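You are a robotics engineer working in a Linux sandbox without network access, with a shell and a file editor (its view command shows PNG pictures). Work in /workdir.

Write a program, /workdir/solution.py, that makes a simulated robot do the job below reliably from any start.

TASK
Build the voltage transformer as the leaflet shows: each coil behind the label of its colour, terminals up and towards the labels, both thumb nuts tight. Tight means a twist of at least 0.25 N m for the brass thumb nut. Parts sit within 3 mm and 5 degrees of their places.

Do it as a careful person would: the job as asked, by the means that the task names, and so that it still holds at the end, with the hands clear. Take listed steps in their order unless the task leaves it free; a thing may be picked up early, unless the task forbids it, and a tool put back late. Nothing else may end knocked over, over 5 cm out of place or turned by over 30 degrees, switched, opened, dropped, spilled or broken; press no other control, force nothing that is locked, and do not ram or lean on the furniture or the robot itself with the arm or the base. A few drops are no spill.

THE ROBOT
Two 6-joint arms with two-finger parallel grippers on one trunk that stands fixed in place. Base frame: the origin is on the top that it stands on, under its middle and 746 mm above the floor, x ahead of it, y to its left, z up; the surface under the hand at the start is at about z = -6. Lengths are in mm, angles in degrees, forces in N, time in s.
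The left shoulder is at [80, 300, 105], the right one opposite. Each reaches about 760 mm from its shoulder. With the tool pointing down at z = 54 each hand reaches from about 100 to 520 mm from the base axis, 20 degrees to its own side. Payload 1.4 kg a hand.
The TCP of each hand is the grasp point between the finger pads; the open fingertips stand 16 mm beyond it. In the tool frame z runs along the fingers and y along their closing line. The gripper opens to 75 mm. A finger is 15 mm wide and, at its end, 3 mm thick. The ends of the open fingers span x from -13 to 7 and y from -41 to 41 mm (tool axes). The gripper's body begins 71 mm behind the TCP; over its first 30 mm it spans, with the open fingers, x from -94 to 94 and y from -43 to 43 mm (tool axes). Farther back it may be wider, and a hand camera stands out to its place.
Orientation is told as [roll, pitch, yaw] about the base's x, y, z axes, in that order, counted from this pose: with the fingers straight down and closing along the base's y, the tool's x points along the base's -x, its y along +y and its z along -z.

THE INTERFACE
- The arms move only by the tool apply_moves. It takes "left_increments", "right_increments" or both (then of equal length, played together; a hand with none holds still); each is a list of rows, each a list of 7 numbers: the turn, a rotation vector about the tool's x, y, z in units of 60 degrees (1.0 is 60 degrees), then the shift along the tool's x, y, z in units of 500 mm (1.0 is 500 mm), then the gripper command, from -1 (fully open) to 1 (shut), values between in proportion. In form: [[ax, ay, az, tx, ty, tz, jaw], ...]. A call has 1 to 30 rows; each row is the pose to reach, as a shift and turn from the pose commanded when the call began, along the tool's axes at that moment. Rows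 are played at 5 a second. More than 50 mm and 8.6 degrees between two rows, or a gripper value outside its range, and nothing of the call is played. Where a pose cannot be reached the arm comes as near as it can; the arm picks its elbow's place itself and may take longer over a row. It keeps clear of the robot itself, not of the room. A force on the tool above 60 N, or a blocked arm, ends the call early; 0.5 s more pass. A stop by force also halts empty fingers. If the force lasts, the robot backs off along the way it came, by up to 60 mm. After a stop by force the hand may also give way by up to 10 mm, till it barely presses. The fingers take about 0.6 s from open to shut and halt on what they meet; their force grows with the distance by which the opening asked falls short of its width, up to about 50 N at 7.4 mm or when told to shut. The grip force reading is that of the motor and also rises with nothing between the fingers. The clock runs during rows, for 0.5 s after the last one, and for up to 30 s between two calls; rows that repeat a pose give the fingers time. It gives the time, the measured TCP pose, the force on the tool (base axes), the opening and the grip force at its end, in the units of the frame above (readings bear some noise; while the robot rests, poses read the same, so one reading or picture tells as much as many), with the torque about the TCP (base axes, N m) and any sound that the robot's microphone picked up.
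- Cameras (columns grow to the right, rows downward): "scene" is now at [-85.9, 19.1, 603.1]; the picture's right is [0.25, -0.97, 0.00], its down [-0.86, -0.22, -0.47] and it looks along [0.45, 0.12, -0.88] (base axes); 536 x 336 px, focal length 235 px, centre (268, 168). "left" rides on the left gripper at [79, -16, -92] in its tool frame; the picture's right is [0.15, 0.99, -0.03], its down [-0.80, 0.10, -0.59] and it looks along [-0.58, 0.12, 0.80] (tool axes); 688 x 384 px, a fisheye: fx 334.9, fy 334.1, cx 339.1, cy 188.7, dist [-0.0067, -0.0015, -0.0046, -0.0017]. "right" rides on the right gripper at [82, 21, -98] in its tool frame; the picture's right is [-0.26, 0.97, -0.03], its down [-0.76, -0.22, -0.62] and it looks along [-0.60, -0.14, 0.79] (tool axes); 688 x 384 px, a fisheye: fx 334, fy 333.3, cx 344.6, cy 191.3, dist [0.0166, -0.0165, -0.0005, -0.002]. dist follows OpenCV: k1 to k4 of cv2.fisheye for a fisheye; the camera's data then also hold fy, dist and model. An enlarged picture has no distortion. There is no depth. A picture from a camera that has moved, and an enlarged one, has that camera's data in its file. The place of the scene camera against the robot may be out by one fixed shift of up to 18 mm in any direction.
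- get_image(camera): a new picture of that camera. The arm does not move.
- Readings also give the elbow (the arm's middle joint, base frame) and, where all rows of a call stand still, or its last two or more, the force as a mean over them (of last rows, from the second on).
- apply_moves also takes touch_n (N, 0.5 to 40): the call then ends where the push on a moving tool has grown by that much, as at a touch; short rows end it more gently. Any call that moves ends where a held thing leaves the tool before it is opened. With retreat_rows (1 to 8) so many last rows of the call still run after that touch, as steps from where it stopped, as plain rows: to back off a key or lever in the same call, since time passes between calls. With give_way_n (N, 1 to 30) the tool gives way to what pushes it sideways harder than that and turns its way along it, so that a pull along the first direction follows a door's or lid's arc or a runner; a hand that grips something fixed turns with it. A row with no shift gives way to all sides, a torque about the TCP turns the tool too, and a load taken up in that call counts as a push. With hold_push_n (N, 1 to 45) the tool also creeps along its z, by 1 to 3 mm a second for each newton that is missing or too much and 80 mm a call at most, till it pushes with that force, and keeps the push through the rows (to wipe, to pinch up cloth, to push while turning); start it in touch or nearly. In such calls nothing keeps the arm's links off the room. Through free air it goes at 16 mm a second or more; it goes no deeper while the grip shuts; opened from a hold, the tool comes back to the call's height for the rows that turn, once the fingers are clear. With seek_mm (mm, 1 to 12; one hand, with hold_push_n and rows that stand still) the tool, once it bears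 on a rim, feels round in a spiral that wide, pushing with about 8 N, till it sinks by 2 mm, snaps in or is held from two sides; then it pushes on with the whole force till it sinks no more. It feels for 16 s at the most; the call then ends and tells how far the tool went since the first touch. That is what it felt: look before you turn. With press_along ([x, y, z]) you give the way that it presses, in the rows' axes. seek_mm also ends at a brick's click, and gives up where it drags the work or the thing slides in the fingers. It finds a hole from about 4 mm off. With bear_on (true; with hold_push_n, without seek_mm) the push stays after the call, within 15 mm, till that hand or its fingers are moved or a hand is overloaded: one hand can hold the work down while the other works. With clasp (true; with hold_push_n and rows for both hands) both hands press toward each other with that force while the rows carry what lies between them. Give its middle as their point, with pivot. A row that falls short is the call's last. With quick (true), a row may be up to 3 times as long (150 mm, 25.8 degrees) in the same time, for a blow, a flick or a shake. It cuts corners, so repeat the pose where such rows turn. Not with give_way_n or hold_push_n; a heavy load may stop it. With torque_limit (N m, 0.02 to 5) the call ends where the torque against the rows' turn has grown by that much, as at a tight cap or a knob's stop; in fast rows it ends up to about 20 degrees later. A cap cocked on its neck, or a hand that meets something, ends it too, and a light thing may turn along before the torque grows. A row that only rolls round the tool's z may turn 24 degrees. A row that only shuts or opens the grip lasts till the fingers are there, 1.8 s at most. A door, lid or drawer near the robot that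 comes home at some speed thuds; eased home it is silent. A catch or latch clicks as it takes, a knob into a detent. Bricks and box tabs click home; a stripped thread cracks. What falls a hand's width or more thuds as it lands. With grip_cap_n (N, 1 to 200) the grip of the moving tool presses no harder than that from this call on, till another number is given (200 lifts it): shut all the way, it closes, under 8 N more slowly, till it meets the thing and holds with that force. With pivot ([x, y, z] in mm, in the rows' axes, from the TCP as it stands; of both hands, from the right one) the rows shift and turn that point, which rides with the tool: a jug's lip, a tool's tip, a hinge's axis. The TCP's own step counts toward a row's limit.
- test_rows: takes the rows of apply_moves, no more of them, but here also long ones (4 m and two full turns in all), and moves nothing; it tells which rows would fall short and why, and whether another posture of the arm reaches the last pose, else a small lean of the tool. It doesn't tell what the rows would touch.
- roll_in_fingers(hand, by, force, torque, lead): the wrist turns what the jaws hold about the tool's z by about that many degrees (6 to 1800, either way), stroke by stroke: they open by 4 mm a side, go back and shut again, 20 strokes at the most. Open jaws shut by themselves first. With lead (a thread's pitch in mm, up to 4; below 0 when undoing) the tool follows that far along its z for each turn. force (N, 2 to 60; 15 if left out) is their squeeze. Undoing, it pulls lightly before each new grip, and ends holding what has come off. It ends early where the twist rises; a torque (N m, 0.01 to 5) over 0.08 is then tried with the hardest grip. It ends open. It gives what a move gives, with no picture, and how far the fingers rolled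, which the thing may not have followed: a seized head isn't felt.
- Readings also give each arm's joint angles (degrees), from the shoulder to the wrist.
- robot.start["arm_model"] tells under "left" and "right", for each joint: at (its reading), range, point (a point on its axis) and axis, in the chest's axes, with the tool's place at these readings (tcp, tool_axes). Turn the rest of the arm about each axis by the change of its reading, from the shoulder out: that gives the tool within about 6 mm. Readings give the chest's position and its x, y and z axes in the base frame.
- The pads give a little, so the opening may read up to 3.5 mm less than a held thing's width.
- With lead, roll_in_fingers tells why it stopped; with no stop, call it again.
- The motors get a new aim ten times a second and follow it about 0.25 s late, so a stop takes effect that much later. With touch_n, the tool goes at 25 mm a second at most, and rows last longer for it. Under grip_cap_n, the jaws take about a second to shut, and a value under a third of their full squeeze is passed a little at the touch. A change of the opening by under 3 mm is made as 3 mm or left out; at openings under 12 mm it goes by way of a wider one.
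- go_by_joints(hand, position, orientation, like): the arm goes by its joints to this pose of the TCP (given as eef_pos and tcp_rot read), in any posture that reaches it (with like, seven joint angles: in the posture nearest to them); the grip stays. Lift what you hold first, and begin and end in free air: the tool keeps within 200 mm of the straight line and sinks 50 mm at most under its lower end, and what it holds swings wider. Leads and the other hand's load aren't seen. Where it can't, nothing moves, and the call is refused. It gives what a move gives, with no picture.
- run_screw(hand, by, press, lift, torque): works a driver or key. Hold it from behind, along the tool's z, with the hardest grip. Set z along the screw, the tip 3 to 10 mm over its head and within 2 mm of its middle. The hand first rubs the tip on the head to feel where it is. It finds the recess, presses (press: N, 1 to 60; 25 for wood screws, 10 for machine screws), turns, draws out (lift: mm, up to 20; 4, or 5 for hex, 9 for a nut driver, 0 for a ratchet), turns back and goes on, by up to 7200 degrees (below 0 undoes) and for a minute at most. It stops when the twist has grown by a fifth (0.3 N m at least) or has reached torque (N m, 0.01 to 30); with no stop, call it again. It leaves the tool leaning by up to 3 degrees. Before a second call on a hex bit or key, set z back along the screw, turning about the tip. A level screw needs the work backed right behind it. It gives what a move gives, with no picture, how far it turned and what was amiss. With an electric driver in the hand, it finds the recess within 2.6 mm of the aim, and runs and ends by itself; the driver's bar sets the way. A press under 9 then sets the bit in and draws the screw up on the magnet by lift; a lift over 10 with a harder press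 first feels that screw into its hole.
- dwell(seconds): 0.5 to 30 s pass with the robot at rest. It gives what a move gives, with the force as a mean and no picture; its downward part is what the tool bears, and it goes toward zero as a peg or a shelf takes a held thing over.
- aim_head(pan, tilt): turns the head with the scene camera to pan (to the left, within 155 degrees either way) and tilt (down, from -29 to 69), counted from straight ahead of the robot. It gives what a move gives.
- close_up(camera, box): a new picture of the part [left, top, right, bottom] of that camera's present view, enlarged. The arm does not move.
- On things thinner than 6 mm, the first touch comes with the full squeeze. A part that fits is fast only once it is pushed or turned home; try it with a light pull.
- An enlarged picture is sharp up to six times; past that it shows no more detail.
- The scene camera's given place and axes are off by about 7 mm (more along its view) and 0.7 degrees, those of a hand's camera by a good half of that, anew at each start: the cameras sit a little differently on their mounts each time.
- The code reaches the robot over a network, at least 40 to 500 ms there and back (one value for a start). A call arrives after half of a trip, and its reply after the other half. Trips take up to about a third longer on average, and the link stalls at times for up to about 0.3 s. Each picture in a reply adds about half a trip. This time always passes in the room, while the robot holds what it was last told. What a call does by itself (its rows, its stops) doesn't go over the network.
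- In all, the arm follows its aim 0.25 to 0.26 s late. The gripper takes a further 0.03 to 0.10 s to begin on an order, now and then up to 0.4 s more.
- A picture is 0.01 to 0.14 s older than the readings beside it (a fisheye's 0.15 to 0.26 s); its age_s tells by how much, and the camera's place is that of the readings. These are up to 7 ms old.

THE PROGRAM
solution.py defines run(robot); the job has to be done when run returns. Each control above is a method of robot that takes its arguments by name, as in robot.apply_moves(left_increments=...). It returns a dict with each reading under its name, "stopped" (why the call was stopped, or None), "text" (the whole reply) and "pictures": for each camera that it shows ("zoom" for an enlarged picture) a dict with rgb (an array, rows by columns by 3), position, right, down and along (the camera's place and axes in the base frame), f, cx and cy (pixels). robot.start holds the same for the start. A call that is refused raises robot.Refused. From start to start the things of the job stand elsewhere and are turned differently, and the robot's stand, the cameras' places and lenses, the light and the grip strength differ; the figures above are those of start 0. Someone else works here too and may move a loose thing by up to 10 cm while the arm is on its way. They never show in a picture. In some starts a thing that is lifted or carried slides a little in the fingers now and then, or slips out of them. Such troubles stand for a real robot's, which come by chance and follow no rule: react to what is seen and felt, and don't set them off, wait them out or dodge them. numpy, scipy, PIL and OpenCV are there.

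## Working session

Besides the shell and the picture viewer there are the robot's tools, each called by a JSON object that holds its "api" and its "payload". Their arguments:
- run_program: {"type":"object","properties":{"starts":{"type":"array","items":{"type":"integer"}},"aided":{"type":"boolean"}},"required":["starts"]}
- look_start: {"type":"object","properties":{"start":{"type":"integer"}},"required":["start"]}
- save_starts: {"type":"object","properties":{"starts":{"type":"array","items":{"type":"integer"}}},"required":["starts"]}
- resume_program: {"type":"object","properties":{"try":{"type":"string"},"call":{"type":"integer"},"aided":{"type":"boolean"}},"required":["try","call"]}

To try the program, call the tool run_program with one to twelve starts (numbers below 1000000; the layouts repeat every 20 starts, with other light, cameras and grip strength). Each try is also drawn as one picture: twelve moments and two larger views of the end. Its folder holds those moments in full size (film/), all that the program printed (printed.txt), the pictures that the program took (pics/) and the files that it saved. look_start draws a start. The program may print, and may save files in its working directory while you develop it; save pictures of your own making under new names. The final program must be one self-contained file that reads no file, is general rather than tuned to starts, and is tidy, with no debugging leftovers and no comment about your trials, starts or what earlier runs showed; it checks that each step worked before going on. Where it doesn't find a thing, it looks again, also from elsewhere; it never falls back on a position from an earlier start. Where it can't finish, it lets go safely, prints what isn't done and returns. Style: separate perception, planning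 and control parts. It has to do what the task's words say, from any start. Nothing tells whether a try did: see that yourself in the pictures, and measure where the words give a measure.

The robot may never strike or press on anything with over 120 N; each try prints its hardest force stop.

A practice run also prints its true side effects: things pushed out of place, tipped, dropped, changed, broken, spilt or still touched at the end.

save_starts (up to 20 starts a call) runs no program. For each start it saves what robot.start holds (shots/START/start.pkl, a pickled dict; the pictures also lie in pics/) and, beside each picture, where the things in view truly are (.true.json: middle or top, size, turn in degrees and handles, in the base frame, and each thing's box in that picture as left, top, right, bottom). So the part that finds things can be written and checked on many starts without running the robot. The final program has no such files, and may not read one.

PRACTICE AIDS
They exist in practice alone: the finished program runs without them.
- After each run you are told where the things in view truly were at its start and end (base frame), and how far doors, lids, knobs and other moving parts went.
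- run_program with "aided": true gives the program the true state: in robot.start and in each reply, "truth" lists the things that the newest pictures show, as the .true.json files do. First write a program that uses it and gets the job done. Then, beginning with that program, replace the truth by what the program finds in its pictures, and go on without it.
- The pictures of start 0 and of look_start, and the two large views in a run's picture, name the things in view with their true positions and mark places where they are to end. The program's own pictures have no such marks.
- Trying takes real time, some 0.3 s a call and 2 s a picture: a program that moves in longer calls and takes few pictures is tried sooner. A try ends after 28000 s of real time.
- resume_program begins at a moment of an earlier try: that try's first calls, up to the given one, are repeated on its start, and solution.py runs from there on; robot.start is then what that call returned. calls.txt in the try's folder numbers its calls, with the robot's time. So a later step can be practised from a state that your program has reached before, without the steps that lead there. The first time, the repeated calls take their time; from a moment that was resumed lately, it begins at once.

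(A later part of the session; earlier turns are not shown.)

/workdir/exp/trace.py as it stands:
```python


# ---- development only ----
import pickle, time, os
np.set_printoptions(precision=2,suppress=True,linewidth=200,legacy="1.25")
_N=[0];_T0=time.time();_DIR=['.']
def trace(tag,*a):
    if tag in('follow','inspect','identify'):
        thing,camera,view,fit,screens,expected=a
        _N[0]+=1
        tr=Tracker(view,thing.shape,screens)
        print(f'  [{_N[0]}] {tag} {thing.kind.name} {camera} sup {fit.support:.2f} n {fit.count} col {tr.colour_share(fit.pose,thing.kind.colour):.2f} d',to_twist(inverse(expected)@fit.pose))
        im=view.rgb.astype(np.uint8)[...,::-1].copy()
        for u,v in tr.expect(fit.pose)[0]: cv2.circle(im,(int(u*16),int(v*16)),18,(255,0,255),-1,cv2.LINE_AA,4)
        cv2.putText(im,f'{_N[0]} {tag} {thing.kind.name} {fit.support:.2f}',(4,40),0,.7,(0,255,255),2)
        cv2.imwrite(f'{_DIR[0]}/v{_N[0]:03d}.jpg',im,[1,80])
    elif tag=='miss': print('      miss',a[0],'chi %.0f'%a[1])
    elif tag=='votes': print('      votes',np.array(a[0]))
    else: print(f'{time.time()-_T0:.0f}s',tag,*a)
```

```bash
cd /workdir && wc -l src/*.py && cat mk.sh && cat src/a_geometry.py src/b_parts.py
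```

```text
  243 src/a_geometry.py
  112 src/b_parts.py
  108 src/c_arm.py
  210 src/d_vision.py
  219 src/e_world.py
  266 src/f_eyes.py
  271 src/g_plan.py
  101 src/h_control.py
  194 src/i_job.py
 1724 total
#!/bin/bash
cd /workdir; cat src/*.py exp/trace.py "$@" > solution.py; python3 -m py_compile solution.py
"""Builds the voltage transformer: collars, coils, yoke, clamp bar and thumb nuts, in that order.

Lengths are in mm and angles in degrees. A pose is a 4 x 4 matrix, and a twist is a small change
of pose: a rotation vector followed by a shift.
"""
import functools
import itertools
import math
from dataclasses import dataclass, field

import cv2
import numpy as np
from scipy.sparse.csgraph import dijkstra
from scipy.spatial import ConvexHull
from scipy.spatial.transform import Rotation

# ======================================================================================
# Geometry
# ======================================================================================

X, Y, Z = np.eye(3)
norm = np.linalg.norm


def shift(x=0.0, y=0.0, z=0.0):
    pose = np.eye(4)
    pose[:3, 3] = x, y, z
    return pose


def turn(vector):
    """The pose that turns by a rotation vector."""
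    pose = np.eye(4)
    pose[:3, :3] = cv2.Rodrigues(np.radians(np.asarray(vector, float)))[0]
    return pose


def inverse(pose):
    result = np.eye(4)
    result[:3, :3] = pose[:3, :3].T
    result[:3, 3] = -pose[:3, 3] @ pose[:3, :3]
    return result


def carry(pose, points):
    return np.asarray(points, float) @ pose[:3, :3].T + pose[:3, 3]


def from_twist(twist):
    pose = turn(twist[:3])
    pose[:3, 3] = twist[3:]
    return pose


def to_twist(pose):
    return np.r_[Rotation.from_matrix(pose[:3, :3]).as_rotvec(degrees=True), pose[:3, 3]]


def blend(start, end, share):
    return start @ from_twist(share * to_twist(inverse(start) @ end))


def unit(vectors):
    return vectors / np.maximum(norm(vectors, axis=-1, keepdims=True), 1e-9)


def angle_between(a, b):
    return math.degrees(math.atan2(norm(np.cross(a, b)), np.dot(a, b)))


def heading(vector):
    return math.degrees(math.atan2(vector[1], vector[0]))


def pieces(length, step):
    return max(1, math.ceil(length / step - 1e-6))


class Solid:
    """A convex body, given by its corners."""

    def __init__(self, corners):
        self.corners = np.array(corners, float)
        self.planes = np.unique(ConvexHull(self.corners).equations.round(5), axis=0)

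    @classmethod
    def box(cls, xs, ys, zs):
        return cls(list(itertools.product(xs, ys, zs)))

    @classmethod
    def drum(cls, x, y, radius, zs, sides=12):
        angles = np.arange(sides) * 2 * math.pi / sides
        return cls([(x + radius * math.cos(a), y + radius * math.sin(a), z)
                    for a in angles for z in zs])

    def moved(self, pose):
        return Solid(carry(pose, self.corners))

    def ribs(self, step):
        """Points along all edges."""
        touching = np.abs(self.planes[:, :3] @ self.corners.T + self.planes[:, 3:]) < 1e-2
        shared = touching.T.astype(int) @ touching.astype(int)
        ends = [(self.corners[i], self.corners[j]) for i, j in np.argwhere(np.triu(shared, 1) > 1)]
        return np.vstack([self.corners]
                         + [np.linspace(a, b, pieces(norm(b - a), step) + 1)[1:-1] for a, b in ends])

    def hides(self, points, eye, margin):
        """Whether the body, grown by the margin, lies between each point and the eye."""
        near = self.planes[:, :3] @ points.T + self.planes[:, 3:] - margin
        far = (self.planes[:, :3] @ eye + self.planes[:, 3] - margin)[:, None]
        crossing = near / np.where(np.abs(near - far) < 1e-9, 1e-9, near - far)
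        enters = np.where(near > 0, np.where(far > 0, 2.0, crossing), 0.0).max(axis=0)
        leaves = np.where((near <= 0) & (far > 0), crossing, 1.0).min(axis=0)
        return enters < leaves


class Body:
    """Solids that move together, made ready for distance checks."""

    def __init__(self, solids, step=5.0):
        self.solids = solids
        self.points = np.vstack([solid.ribs(step) for solid in solids])
        self.planes = np.vstack([solid.planes for solid in solids])
        self.firsts = np.cumsum([0] + [len(solid.planes) for solid in solids[:-1]])
        self.low, self.high = self.points.min(axis=0), self.points.max(axis=0)
        self.middle = (self.low + self.high) / 2
        self.radius = norm(self.points - self.middle, axis=1).max()

    def gap_to_points(self, points, far):
        points = points[(np.maximum(self.low - points, points - self.high) < max(far, 0)).all(axis=1)]
        if not len(points):
            return far
        heights = self.planes[:, :3] @ points.T + self.planes[:, 3:]
        return min(far, np.maximum.reduceat(heights, self.firsts).min())

    def gap(self, pose, other, other_pose, far):
        """A lower bound of the distance between two bodies, cut off at far."""
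        relative = inverse(pose) @ other_pose
        if norm(carry(relative, other.middle) - self.middle) > self.radius + other.radius + far:
            return far
        return min(self.gap_to_points(carry(relative, other.points), far),
                   other.gap_to_points(carry(inverse(relative), self.points), far))


# A face beside a level edge, by the outward and the upward part of its normal.
TOP, BOTTOM, WALL, INNER_WALL, SLOPE = (0, 1), (0, -1), (1, 0), (-1, 0), (0.707, 0.707)


class Shape:
    """A rigid thing: the solids that fill it and points on the edges that a camera sees."""

    def __init__(self, step):
        self.step = step
        self.solids = []
        self.edges = np.zeros((0, 13))  # point, direction, both faces' normals, bevel
        self.pins = np.zeros((0, 4))  # point on an upright axis, radius

    def line(self, start, end, face, other_face, bevel=0.0):
        start, end = np.array(start, float), np.array(end, float)
        count = pieces(norm(end - start), self.step)
        rows = [np.r_[start + (end - start) * (k + 0.75) / (count + 0.5), unit(end - start),
                      face, other_face, bevel] for k in range(count)]
        self.edges = np.vstack([self.edges, rows])

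    def outline(self, xs, ys, z, faces=(TOP, TOP), bevel=0.0):
        """A level rectangle between two faces."""
        for sign, x, y in zip((-1, 1), xs, ys):
            for start, end, out in (((x, ys[0], z), (x, ys[1], z), sign * X),
                                    ((xs[0], y, z), (xs[1], y, z), sign * Y)):
                self.line(start, end, *(a * out + b * Z for a, b in faces), bevel)

    def circle(self, x, y, z, radius, faces=(TOP, TOP), bevel=0.0, count=16):
        """A level circle between two faces."""
        angles = np.arange(count) * 2 * math.pi / count
        rows = [np.r_[radius * out + (x, y, z), np.cross(Z, out),
                      np.ravel([a * out + b * Z for a, b in faces]), bevel]
                for out in np.c_[np.cos(angles), np.sin(angles), np.zeros(count)]]
        self.edges = np.vstack([self.edges, rows])

    def uprights(self, xs, ys, zs, bevel=0.0):
        for (i, x), (j, y) in itertools.product(zip((-1, 1), xs), zip((-1, 1), ys)):
            self.line((x, y, zs[0]), (x, y, zs[1]), i * X, j * Y, bevel)

    def block(self, xs, ys, zs, bevel):
        self.solids.append(Solid.box(xs, ys, zs))
        self.outline(xs, ys, zs[1], (TOP, WALL), bevel)
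        self.outline(xs, ys, zs[0], (BOTTOM, WALL), bevel)
        if zs[1] - zs[0] > 5:
            self.uprights(xs, ys, zs, bevel)

    def chamfered_block(self, xs, ys, zs, chamfer):
        inner_xs, inner_ys = ((low + chamfer, high - chamfer) for low, high in (xs, ys))
        shoulder = zs[1] - chamfer
        self.solids.append(Solid([*itertools.product(xs, ys, (zs[0], shoulder)),
                                  *itertools.product(inner_xs, inner_ys, zs[1:])]))
        self.outline(inner_xs, inner_ys, zs[1], (TOP, SLOPE))
        self.outline(xs, ys, shoulder, (SLOPE, WALL))

    def pin(self, x, y, radius, zs):
        self.solids.append(Solid.drum(x, y, radius, zs))
        heights = np.linspace(zs[0] + 1.5, zs[1] - 1.5, pieces(zs[1] - zs[0], 0.7 * self.step))
        self.pins = np.vstack([self.pins, [(x, y, z, radius) for z in heights]])

    def joined(self, other, pose):
        """This shape with another one standing upright on it at the pose."""
        shape = Shape(self.step)
        shape.solids = self.solids + [solid.moved(pose) for solid in other.solids]
        turned = [other.edges[:, k:k + 3] @ pose[:3, :3].T for k in (3, 6, 9)]
        moved = np.hstack([carry(pose, other.edges[:, :3]), *turned, other.edges[:, 12:]])
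        shape.edges = np.vstack([self.edges, moved])
        shape.pins = np.vstack([self.pins, np.c_[carry(pose, other.pins[:, :3]), other.pins[:, 3]]])
        return shape

    def body(self):
        return Body(self.solids)

    def seen_from(self, eye):
        """Points on the edges in sight, the edges' directions and how unsharp they are."""
        point, direction, first, second = (self.edges[:, k:k + 3] for k in (0, 3, 6, 9))
        bevel = self.edges[:, 12]
        sight = unit(eye - point)
        a, b = (first * sight).sum(axis=1), (second * sight).sum(axis=1)
        crease = (a > 0) & (b > 0)
        share = np.where(crease, 0.5 + 0.3 * np.abs(first[:, 2]), (a > b) == (a + b > 0))[:, None]
        point = point - bevel[:, None] * (share * first + (1 - share) * second)
        facing = np.maximum(a, b) > 0.05
        probes = self.edges[facing, :3] + 0.1 * (first + second)[facing]

        axis, radius = self.pins[:, :3], self.pins[:, 3:]
        level = (eye - axis) * (1, 1, 0)
        lean = np.minimum(radius / np.maximum(norm(level, axis=1, keepdims=True), 1e-6), 1.0)
        flanks = np.vstack([axis + radius * (lean * unit(level) + side * np.sqrt(1 - lean ** 2)
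                                             * np.cross(Z, unit(level))) for side in (-1, 1)])
        points = np.vstack([point[facing], flanks])
        directions = np.vstack([direction[facing], np.tile(Z, (len(flanks), 1))])
        blurs = np.r_[np.where(crease, 0.6, 0.15)[facing] * bevel[facing], np.zeros(len(flanks))]
        probes = np.vstack([probes, flanks])
        free = np.ones(len(points), bool)
        for solid in self.solids:
            free[free] = ~solid.hides(probes[free], eye, -0.05)
        return points[free], directions[free], blurs[free]


# ======================================================================================
# The things of the job. Each has its origin under its middle, with z up. The core's labels and
# a coil's terminals are on the -y side.
# ======================================================================================

LIMB_X = 35.0
RAIL_TOP, LIMB_TOP, STUD_TOP = 38.9, 102.0, 150.0
COLLAR_HEIGHT, COIL_HEIGHT, YOKE_HEIGHT, BAR_HEIGHT, NUT_HEIGHT = 9.0, 52.0, 26.0, 9.0, 13.0
LABEL_XS, LABEL_YS, LABEL_Z = (38.0, 82.0), (-49.0, -33.0), 10.5
TERMINAL = np.array([13.0, -22.2, 62.2])
THREAD_PITCH = 1.0


def both(half):
    return -half, half


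def core_shape():
    shape = Shape(4.0)
    shape.chamfered_block(both(95), both(55), (0, 10.3), 2.05)
    shape.solids.append(Solid.box(both(49), both(14), (10, RAIL_TOP)))
    for side in (-1, 1):
        shape.block(both(63.1), sorted((side * 14, side * 28.1)), (36.4, RAIL_TOP), 0.4)
        shape.block(both(63.1), sorted((side * 14, side * 27.0)), (10.3, 12.7), 0.4)
        shape.solids.append(Solid.box(both(63), sorted((side * 14, side * 16.5)), (10, RAIL_TOP)))
        xs = (side * LIMB_X - 14, side * LIMB_X + 14)
        shape.chamfered_block(xs, both(14), (RAIL_TOP, LIMB_TOP), 1.8)
        shape.uprights(xs, both(14), (RAIL_TOP, LIMB_TOP - 2))
        shape.pin(side * LIMB_X, 0, 2.88, (LIMB_TOP, STUD_TOP))
        shape.circle(side * LIMB_X, 0, STUD_TOP, 2.88, (TOP, WALL), 0.8, 8)
        shape.outline(sorted(side * x for x in LABEL_XS), LABEL_YS, LABEL_Z)
    return shape


def collar_shape():
    shape = Shape(2.5)
    shape.block(both(27), both(27), (0, COLLAR_HEIGHT), 0.65)
    shape.outline(both(14.6), both(14.6), COLLAR_HEIGHT, (TOP, INNER_WALL), 0.65)
    return shape


def coil_shape():
    shape = Shape(3.0)
    shape.block(both(28), both(28), (0, 3), 0.6)
    shape.block(both(28), both(28), (COIL_HEIGHT - 3, COIL_HEIGHT), 0.6)
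    shape.outline(both(14.55), both(14.55), COIL_HEIGHT, (TOP, INNER_WALL), 0.6)
    shape.solids.append(Solid.box(both(26), both(26), (2, COIL_HEIGHT - 2)))
    for x, y, z in (TERMINAL, TERMINAL * (-1, 1, 1)):
        shape.solids.append(Solid.drum(x, y, 3.5, (COIL_HEIGHT, z), 8))
        shape.circle(x, y, z, 3.5, count=10)
    return shape


def beam_shape(half_length, half_width, height):
    shape = Shape(3.0)
    shape.block(both(half_length), both(half_width), (0, height), 0.35)
    for x in both(LIMB_X):
        shape.circle(x, 0, height, 3.5, (TOP, INNER_WALL), 0.3)
    return shape


def nut_shape():
    shape = Shape(1.8)
    shape.pin(0, 0, 12.8, (3.0, NUT_HEIGHT))
    shape.solids.append(Solid.drum(0, 0, 7, (0, 3), 8))
    shape.circle(0, 0, NUT_HEIGHT, 12.05, count=56)
    shape.circle(0, 0, NUT_HEIGHT, 4.1, count=20)
    shape.circle(0, 0, 3.1, 12.8, (BOTTOM, WALL), 0.8, 32)
    return shape



def leaflet_shape():
    shape = Shape(8.0)
    foot, head = (-96.5, 2.0), (47.0, 262.0)
    shape.solids += [Solid([(x, y + back, z) for x in both(210) for y, z in (foot, head) for back in (0, 7)]),
                     Solid([(x, y, z) for x in both(140) for y, z in (foot, head, (96, 0))]),
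                     Solid.box(both(210), both(96), (0, 4))]
    corners = [(-210, *foot), (210, *foot), (210, *head), (-210, *head)]
    front = unit(np.cross(X, np.subtract(corners[2], corners[1])))
    for start, end in zip(corners, corners[1:] + corners[:1]):
        shape.line(start, end, front, front, 2.0)
    return shape


@dataclass(frozen=True, eq=False)
class Kind:
    name: str
    shape: Shape
    colour: str
    clarity: float  # the least share of its edges that shows in a picture
    symmetry: int  # in how many ways, turned about z, it is the same
    lookalikes: int  # in how many ways its outline is the same
    marks: tuple = ()  # points that tell those ways apart
    mark_colours: tuple = ()


LABEL_SPOTS = tuple((side * x, y, LABEL_Z) for side in (-1, 1)
                    for x in np.linspace(LABEL_XS[0] + 3, LABEL_XS[1] - 3, 6)
                    for y in (LABEL_YS[0] + 2, LABEL_YS[1] - 2))
TERMINAL_SPOTS = tuple(TERMINAL * (side, 1, 1) + (x, y, -1) for side in (-1, 1)
                       for x in both(1.5) for y in both(1.5))

LEAFLET = Kind("leaflet", leaflet_shape(), "paper", 0.75, 1, 1)
CORE = Kind("core", core_shape(), "grey", 0.55, 1, 2, LABEL_SPOTS, ("red", "blue"))
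COLLAR = Kind("collar", collar_shape(), "buff", 0.7, 4, 4)
RED_COIL = Kind("red coil", coil_shape(), "red", 0.62, 1, 4, TERMINAL_SPOTS, ("brass",))
BLUE_COIL = Kind("blue coil", coil_shape(), "blue", 0.62, 1, 4, TERMINAL_SPOTS, ("brass", "buff"))
YOKE = Kind("yoke", beam_shape(49, 14, YOKE_HEIGHT), "grey", 0.78, 2, 2)
BAR = Kind("clamp bar", beam_shape(56, 13, BAR_HEIGHT), "brown", 0.72, 2, 2)
NUT = Kind("thumb nut", nut_shape(), "brass", 0.55, 24, 24)
```

```bash
cd /workdir && cat src/c_arm.py src/d_vision.py
```

```text
# ======================================================================================
# The robot's build. Joint angles are counted alike for both arms: base, shoulder, elbow, wrist
# pitch, wrist swing and roll, all zero with the upper arm upright and the tool pointing down.
# ======================================================================================

SIDES = {"left": 1, "right": -1}
DOWN = turn(180 * Y)
UPPER_ARM, FOREARM, WRIST_DROP = 264.0, (245.0, 0.0, 60.0), 74.0
TOOL_OFFSET = np.array([44.0, 0.0, 166.3])
JOINT_LOW = np.array([-148.0, -88.0, -68.0, -178.0, -80.0, -118.0])
JOINT_HIGH = np.array([148.0, 118.0, 85.0, -2.0, 80.0, 118.0])
FULL_OPENING = 75.0
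PAD = np.array([(7, 10), (4.5, 16.3), (-6, 16.3), (-18.3, 2.7), (-29.5, -14), (7, -14)])  # x, z


def arm_root(side):
    return np.array([60.0, 300.0 * SIDES[side], 105.0])


def read_joints(reading, side):
    base, shoulder, _, elbow, pitch, swing, roll = reading[side + "_joint angles"]
    sign = SIDES[side]
    return np.array([-sign * base, shoulder, elbow - 90, pitch - 90, sign * (swing - 90), sign * roll])


def read_tool(reading, side):
    pose = shift(*reading[side + "_eef_pos"])
    pose[:3, :3] = Rotation.from_euler("xyz", reading[side + "_tcp_rot"], degrees=True).as_matrix()
    return pose @ DOWN


def link_poses(joints):
    """The poses of upper arm, forearm, wrist and tool, from the arm's root."""
    upper = turn(joints[0] * Z) @ shift(20) @ turn(joints[1] * Y)
    fore = upper @ shift(z=UPPER_ARM) @ turn(joints[2] * Y)
    wrist = fore @ shift(*FOREARM) @ turn(joints[3] * Y) @ shift(z=-WRIST_DROP)
    tool = wrist @ turn(joints[4] * X) @ turn(joints[5] * Z) @ DOWN @ shift(*TOOL_OFFSET)
    return np.array([upper, fore, wrist, tool])


def solve_joints(tools):
    """The joint angles for tool poses given from the arm's root, whatever their limits."""
    wrist = tools[..., :3, 3] - tools[..., :3, :3] @ TOOL_OFFSET
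    base = np.arctan2(wrist[..., 1], wrist[..., 0])
    cos, sin = np.cos(base)[..., None], np.sin(base)[..., None]
    axes = tools[..., :3, :3] * (-1, 1, -1)
    ahead = cos * axes[..., 0, :] + sin * axes[..., 1, :]
    aside = cos * axes[..., 1, :] - sin * axes[..., 0, :]
    lean = np.arctan2(ahead[..., 2], axes[..., 2, 2])
    swing = -np.arcsin(np.clip(aside[..., 2], -1, 1))
    roll = np.arctan2(aside[..., 0], aside[..., 1])
    out = np.hypot(wrist[..., 0], wrist[..., 1]) - 20 + WRIST_DROP * np.sin(lean)
    up = wrist[..., 2] + WRIST_DROP * np.cos(lean)
    fore = norm(FOREARM)
    bend = np.arccos(np.clip((out ** 2 + up ** 2 - UPPER_ARM ** 2 - fore ** 2)
                             / (2 * UPPER_ARM * fore), -1, 1))
    shoulder = np.arctan2(out, up) - np.arctan2(fore * np.sin(bend), UPPER_ARM + fore * np.cos(bend))
    elbow = bend - math.atan2(FOREARM[0], FOREARM[2])
    return np.degrees(np.stack([base, shoulder, elbow, lean - shoulder - elbow, swing, roll], axis=-1))


def joint_room(joints):
    """How far the joints are from the nearest limit."""
    return np.minimum(joints - JOINT_LOW, JOINT_HIGH - joints).min(axis=-1)


LINK_BODIES = [
    Body([Solid.box(both(36), both(40), (36, UPPER_ARM + 36))], 20),
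    Body([Solid.box((-36, 60), both(40), (-36, 92)), Solid.box((0, 278), both(33), (28, 92))], 20),
    Body([Solid.box((-32, 45), both(35), (-32, WRIST_DROP + 32))], 15),
]
ARM_FOOT = Body([Solid.box(both(38), both(102), (-115, -85)), Solid.drum(0, 0, 56, (-85, 36))], 20)
MAST = Body([Solid.drum(0, 0, 62, (-10, 22)), Solid.box(both(26), both(26), (0, 60)),
             Solid([(x + lean, y, z) for x in both(18) for y in both(18)
                    for lean, z in ((0, 0), (-78, 400))])], 20)


@functools.lru_cache(maxsize=None)
def finger_body(opening):
    """Both fingers, in the tool's frame."""
    slices = [PAD, [(7, -14), (-29.5, -14), (-56, -45), (7, -45)],
              [(7, -45), (-56, -45), (-94, -60), (-94, -71), (7, -71)]]
    return Body([Solid([(x, side * (opening / 2 + back * np.interp(z, (-60, -14, 17), (25, 6.3, 2.8))), z)
                        for x, z in outline for back in (0, 1)])
                 for side in (-1, 1) for outline in slices], 6)


def palm_body(mount):
    """The gripper behind the fingers and the camera at its mount, in the tool's frame."""
    camera = Solid.box(both(13), both(13), (-26, 2)).moved(mount)
    ends = [carry(mount, (0, 0, -18)), np.array([-20, 0, -125])]
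    bracket = Solid([end + corner for end in ends for corner in itertools.product(*[both(6)] * 3)])
    return Body([Solid.box((-94, 7), both(56), (-97, -71)), Solid.drum(-44, 0, 32, (-170, -97), 8),
                 Solid.box((-95, -70), both(20), (-128, -97)), camera, bracket], 8)


def fingertip_shape():
    """The outline of the open fingers as the hand's own camera sees it."""
    shape = Shape(1.2)
    outline = [(-39.1, 0, -28), (-18.3, 0, 2.7), (-6, 0, 16.6), (4.5, 0.3, 16.6), (4.5, 2.8, 16.6),
               (7, 6.3, -13.6), (7, 8.8, -20)]
    for side in (-1, 1):
        points = [(x, side * (FULL_OPENING / 2 + y), z) for x, y, z in outline]
        for start, end in zip(points, points[1:]):
            shape.line(start, end, X, X)
    return shape


# ======================================================================================
# Perception: fitting a shape to the edges in a picture
# ======================================================================================

# Each colour as ranges of log(red / green) and log(blue / green).
COLOURS = {
    "green": ((-3.0, -0.2), (-3.0, -0.08)),
    "red": ((0.62, 4.0), (-0.7, 0.5)),
    "blue": ((-3.0, -0.2), (0.28, 3.0)),
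    "buff": ((-0.12, 0.3), (-0.48, -0.08)),
    "brass": ((-0.14, 0.55), (-3.0, -0.42)),
    "brown": ((0.16, 0.7), (-0.75, -0.06)),
    "grey": ((-0.24, 0.16), (-0.14, 0.22)),
    "paper": ((-0.24, 0.2), (-0.3, 0.2)),
}


def has_colour(rgb, *names):
    red, green, blue = np.moveaxis(np.log(rgb + 8), -1, 0)
    return np.any([(reds[0] < red - green) & (red - green < reds[1])
                   & (blues[0] < blue - green) & (blue - green < blues[1])
                   for reds, blues in map(COLOURS.get, names)], axis=0)


def camera_pose(picture):
    left, _, right = np.linalg.svd(
        np.column_stack([picture["right"], picture["down"], picture["along"]]))
    pose = shift(*picture["position"])
    pose[:3, :3] = left @ right
    return pose


class View:
    """A picture. Points and poses are given in the camera's frame."""

    def __init__(self, picture):
        self.rgb = np.asarray(picture["rgb"], np.float32)
        self.focal = picture["f"]
        self.fisheye = picture["dist"] if picture.get("model") == "fisheye" else None
        self.centre = np.array([picture["cx"], picture["cy"]]) - 0.5
        self.size = np.array(self.rgb.shape[1::-1])
        self.told_pose = camera_pose(picture)
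        self.smooth = cv2.GaussianBlur(self.rgb, (0, 0), 0.7)

    def project(self, points):
        if self.fisheye is None:
            return self.focal * points[..., :2] / np.maximum(points[..., 2:], 1.0) + self.centre
        angle = np.arctan2(norm(points[..., :2], axis=-1, keepdims=True), points[..., 2:]).clip(0, 1.4)
        angle *= np.polyval([*self.fisheye[::-1], 1], angle ** 2)
        return self.focal * angle * unit(points[..., :2]) + self.centre

    def holds(self, pixels, border=2):
        return ((pixels >= border) & (pixels <= self.size - 1 - border)).all(axis=-1)

    @staticmethod
    def sample(image, pixels):
        return cv2.remap(image, pixels.astype(np.float32), None, cv2.INTER_LINEAR,
                         borderMode=cv2.BORDER_REPLICATE)

    def covered(self, screens):
        """The pixels behind the screens, each of which is (body, pose, margin)."""
        mask = np.zeros(self.rgb.shape[:2], np.uint8)
        for body, pose, margin in screens:
            for solid in body.solids:
                points = carry(pose, solid.corners)[:, None] + margin * np.array([X, Y, -X, -Y])
                points = points[points[..., 2] > 10]
                if len(points):
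                    cv2.fillConvexPoly(mask, cv2.convexHull(self.project(points).astype(np.int32)), 1)
        return mask

    def edge_field(self, scale):
        """In the shrunk picture: each edge's doubled angle as a vector of length up to one."""
        small = cv2.resize(self.rgb, None, fx=scale, fy=scale, interpolation=cv2.INTER_AREA)
        small = 100 * np.log(cv2.GaussianBlur(small, (0, 0), 0.8) + 60)
        dx, dy = (cv2.Sobel(small, cv2.CV_32F, *order, scale=0.125) for order in ((1, 0), (0, 1)))
        xx, yy, xy = (dx * dx).sum(axis=2), (dy * dy).sum(axis=2), (dx * dy).sum(axis=2)
        return np.dstack([xx - yy, 2 * xy]) / (xx + yy + 9.0)[..., None]

    def edges_across(self, pixels, normals, reach):
        """Along each normal: the offsets of the colour steps there, and their strengths."""
        offsets = np.arange(-reach - 2, reach + 3)
        spots = pixels[:, None] + offsets[None, :, None] * normals[:, None]
        along = (normals[:, ::-1] * (1, -1))[:, None]
        profile = np.mean([self.sample(self.smooth, spots + k * along) for k in (-3, -1.5, 0, 1.5, 3)],
                          axis=0)
        slope = norm(profile[:, 2:] - profile[:, :-2], axis=2) / 2
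        before, here, after = slope[:, :-2], slope[:, 1:-1], slope[:, 2:]
        floor = np.clip(3.5 * np.percentile(slope, 15), 1.2, 3.5)
        peak = (here > before) & (here >= after) & (here > floor)
        peak &= here > 0.3 * cv2.dilate(here, np.ones((1, 7), np.uint8))
        fine = 0.5 * (before - after) / np.minimum(before - 2 * here + after, -1e-6)
        return offsets[2:-2] + np.where(peak, fine, 0.0), np.where(peak, here, 0.0)


@dataclass
class Fit:
    pose: np.ndarray  # of the thing, in the camera's frame
    information: np.ndarray  # inverse covariance of a twist of that pose, by the picture alone
    support: float  # share of the expected edge points that were found
    count: int  # number of edge points expected


class Tracker:
    """Fits one shape to one view without distortion, in which screens may hide it."""

    def __init__(self, view, shape, screens=()):
        self.view, self.shape, self.screens = view, shape, screens

    def unhidden(self, points):
        free = (points[:, 2] > 20) & self.view.holds(self.view.project(points), 4)
        rays = unit(points)
        for body, pose, margin in self.screens:
            near = free & (norm(np.cross(rays, carry(pose, body.middle)), axis=1)
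                           < body.radius + 2 * margin)
            if near.any():
                back = inverse(pose)
                local = carry(back, points[near])
                free[near] = ~np.any([solid.hides(local, back[:3, 3], margin)
                                      for solid in body.solids], axis=0)
        return free

    def expect(self, pose):
        """The pixels of the edge points in sight, their normals, their spread in pixels and how
        they move along their normals with a twist of the pose."""
        local, directions, blurs = self.shape.seen_from(inverse(pose)[:3, 3])
        keep = self.unhidden(carry(pose, local))
        local, directions, blurs = local[keep], directions[keep] @ pose[:3, :3].T, blurs[keep]
        points = carry(pose, local)
        pixels = self.view.project(points)
        tangents = self.view.project(points + directions) - pixels
        zoom = self.view.focal / points[:, 2]
        normals = unit(tangents)[:, ::-1] * (1, -1)
        pull = np.c_[normals, -(normals * points[:, :2]).sum(axis=1) / points[:, 2]]
        pull = zoom[:, None] * pull @ pose[:3, :3]
        slopes = np.c_[np.radians(np.cross(local, pull)), pull]
        spread = np.hypot(0.4, zoom * np.hypot(0.06, blurs))
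        keep = norm(tangents, axis=1) > 0.25 * zoom
        return pixels[keep], normals[keep], spread[keep], slopes[keep]

    def search(self, poses, reach, keep=3):
        """Slides each pose across the picture by up to reach mm; gives the best matches."""
        middle = self.shape.edges[:, :3].mean(axis=0)
        zoom = self.view.focal / carry(poses[0], middle)[2]
        scale = min(1.0, 1 / (0.45 * self.shape.step * zoom))
        span = math.ceil(reach * zoom * scale)
        edge_field = np.pad(self.view.edge_field(scale), ((span + 1,) * 2, (span + 1,) * 2, (0, 0)))
        found = []
        for pose in poses:
            pixels, normals, _, _ = self.expect(pose)
            if len(pixels) < 12:
                continue
            cells = np.round((pixels + 0.5) * scale - 0.5).astype(int) + 1
            low, high = cells.min(axis=0), cells.max(axis=0) + 1
            pattern = np.zeros((*(high - low)[::-1], 2), np.float32)
            doubled = np.c_[normals[:, 0] ** 2 - normals[:, 1] ** 2, 2 * normals.prod(axis=1)]
            np.add.at(pattern, tuple((cells - low).T[::-1]), doubled)
            window = edge_field[low[1]:high[1] + 2 * span, low[0]:high[0] + 2 * span]
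            _, score, _, spot = cv2.minMaxLoc(cv2.matchTemplate(window, pattern, cv2.TM_CCORR))
            slide = (np.array(spot) - span) / scale * carry(pose, middle)[2] / self.view.focal
            found.append((score / (len(pixels) + 10), shift(*slide) @ pose))
        return [pose for _, pose in sorted(found, key=lambda item: -item[0])[:keep]]

    def refine(self, pose, expected, covariance, widths=(2.0, 1.4, 1.0, 0.6, 0.3, 0.15, 0, 0)):
        """Draws the pose onto the nearest edges, from widths (mm) away, held by what is expected."""
        prior = np.linalg.inv(covariance)
        fit = Fit(pose, np.zeros((6, 6)), 0.0, 0)
        for width in widths:
            pixels, normals, spread, slopes = self.expect(pose)
            if len(pixels) < 12:
                return Fit(pose, np.zeros((6, 6)), 0.0, len(pixels))
            spread = np.hypot(spread, width * self.view.focal / norm(pose[:3, 3]))
            offsets, strengths = self.view.edges_across(
                pixels, normals, int(3 + 2.5 * np.percentile(spread, 80)))
            worth = strengths / (strengths + 6.0)
            away = to_twist(inverse(expected) @ pose)
            change, rows = np.zeros(6), np.arange(len(pixels))
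            for _ in range(4):
                misses = (offsets - (slopes @ change)[:, None]) / spread[:, None]
                merit = worth / (1 + misses ** 2 / 4) ** 2
                best = merit.argmax(axis=1)
                weighted = slopes.T * merit[rows, best] / spread ** 2 / 4
                information = weighted @ slopes
                change = np.linalg.solve(information + prior,
                                         weighted @ offsets[rows, best] - prior @ away)
            pose = pose @ from_twist(change)
            hits = (strengths[rows, best] > 0) & (np.abs(misses[rows, best]) < 2.2)
            fit = Fit(pose, information, hits.mean(), len(pixels))
        return fit


    def colour_share(self, pose, colour):
        """How much of the shape's unhidden area has this colour."""
        points = carry(pose, self.shape.seen_from(inverse(pose)[:3, 3])[0])
        middle = carry(pose, self.shape.edges[:, :3].mean(axis=0))
        points = np.linspace(points, middle * points[:, 2:] / middle[2], 7)[1:4].reshape(-1, 3)
        pixels = self.view.project(points[self.unhidden(points)])
        if not len(pixels):
            return 0.0
        return has_colour(self.view.sample(self.view.smooth, pixels[None]), colour).mean()

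    def coloured(self, pose, spots, colours):
        """For each spot of the shape: 1 if it has one of the colours, -1 if not, 0 if hidden."""
        spots = np.array(spots)
        points, eye = carry(pose, spots), inverse(pose)[:3, 3]
        lifted = spots + 1.5 * Z
        seen = self.unhidden(points) & ~np.any([solid.hides(lifted, eye, 0)
                                                for solid in self.shape.solids], axis=0)
        rgb = self.view.sample(self.view.smooth, self.view.project(points)[None])[0]
        return seen * np.where(has_colour(rgb, *colours), 1, -1)
```

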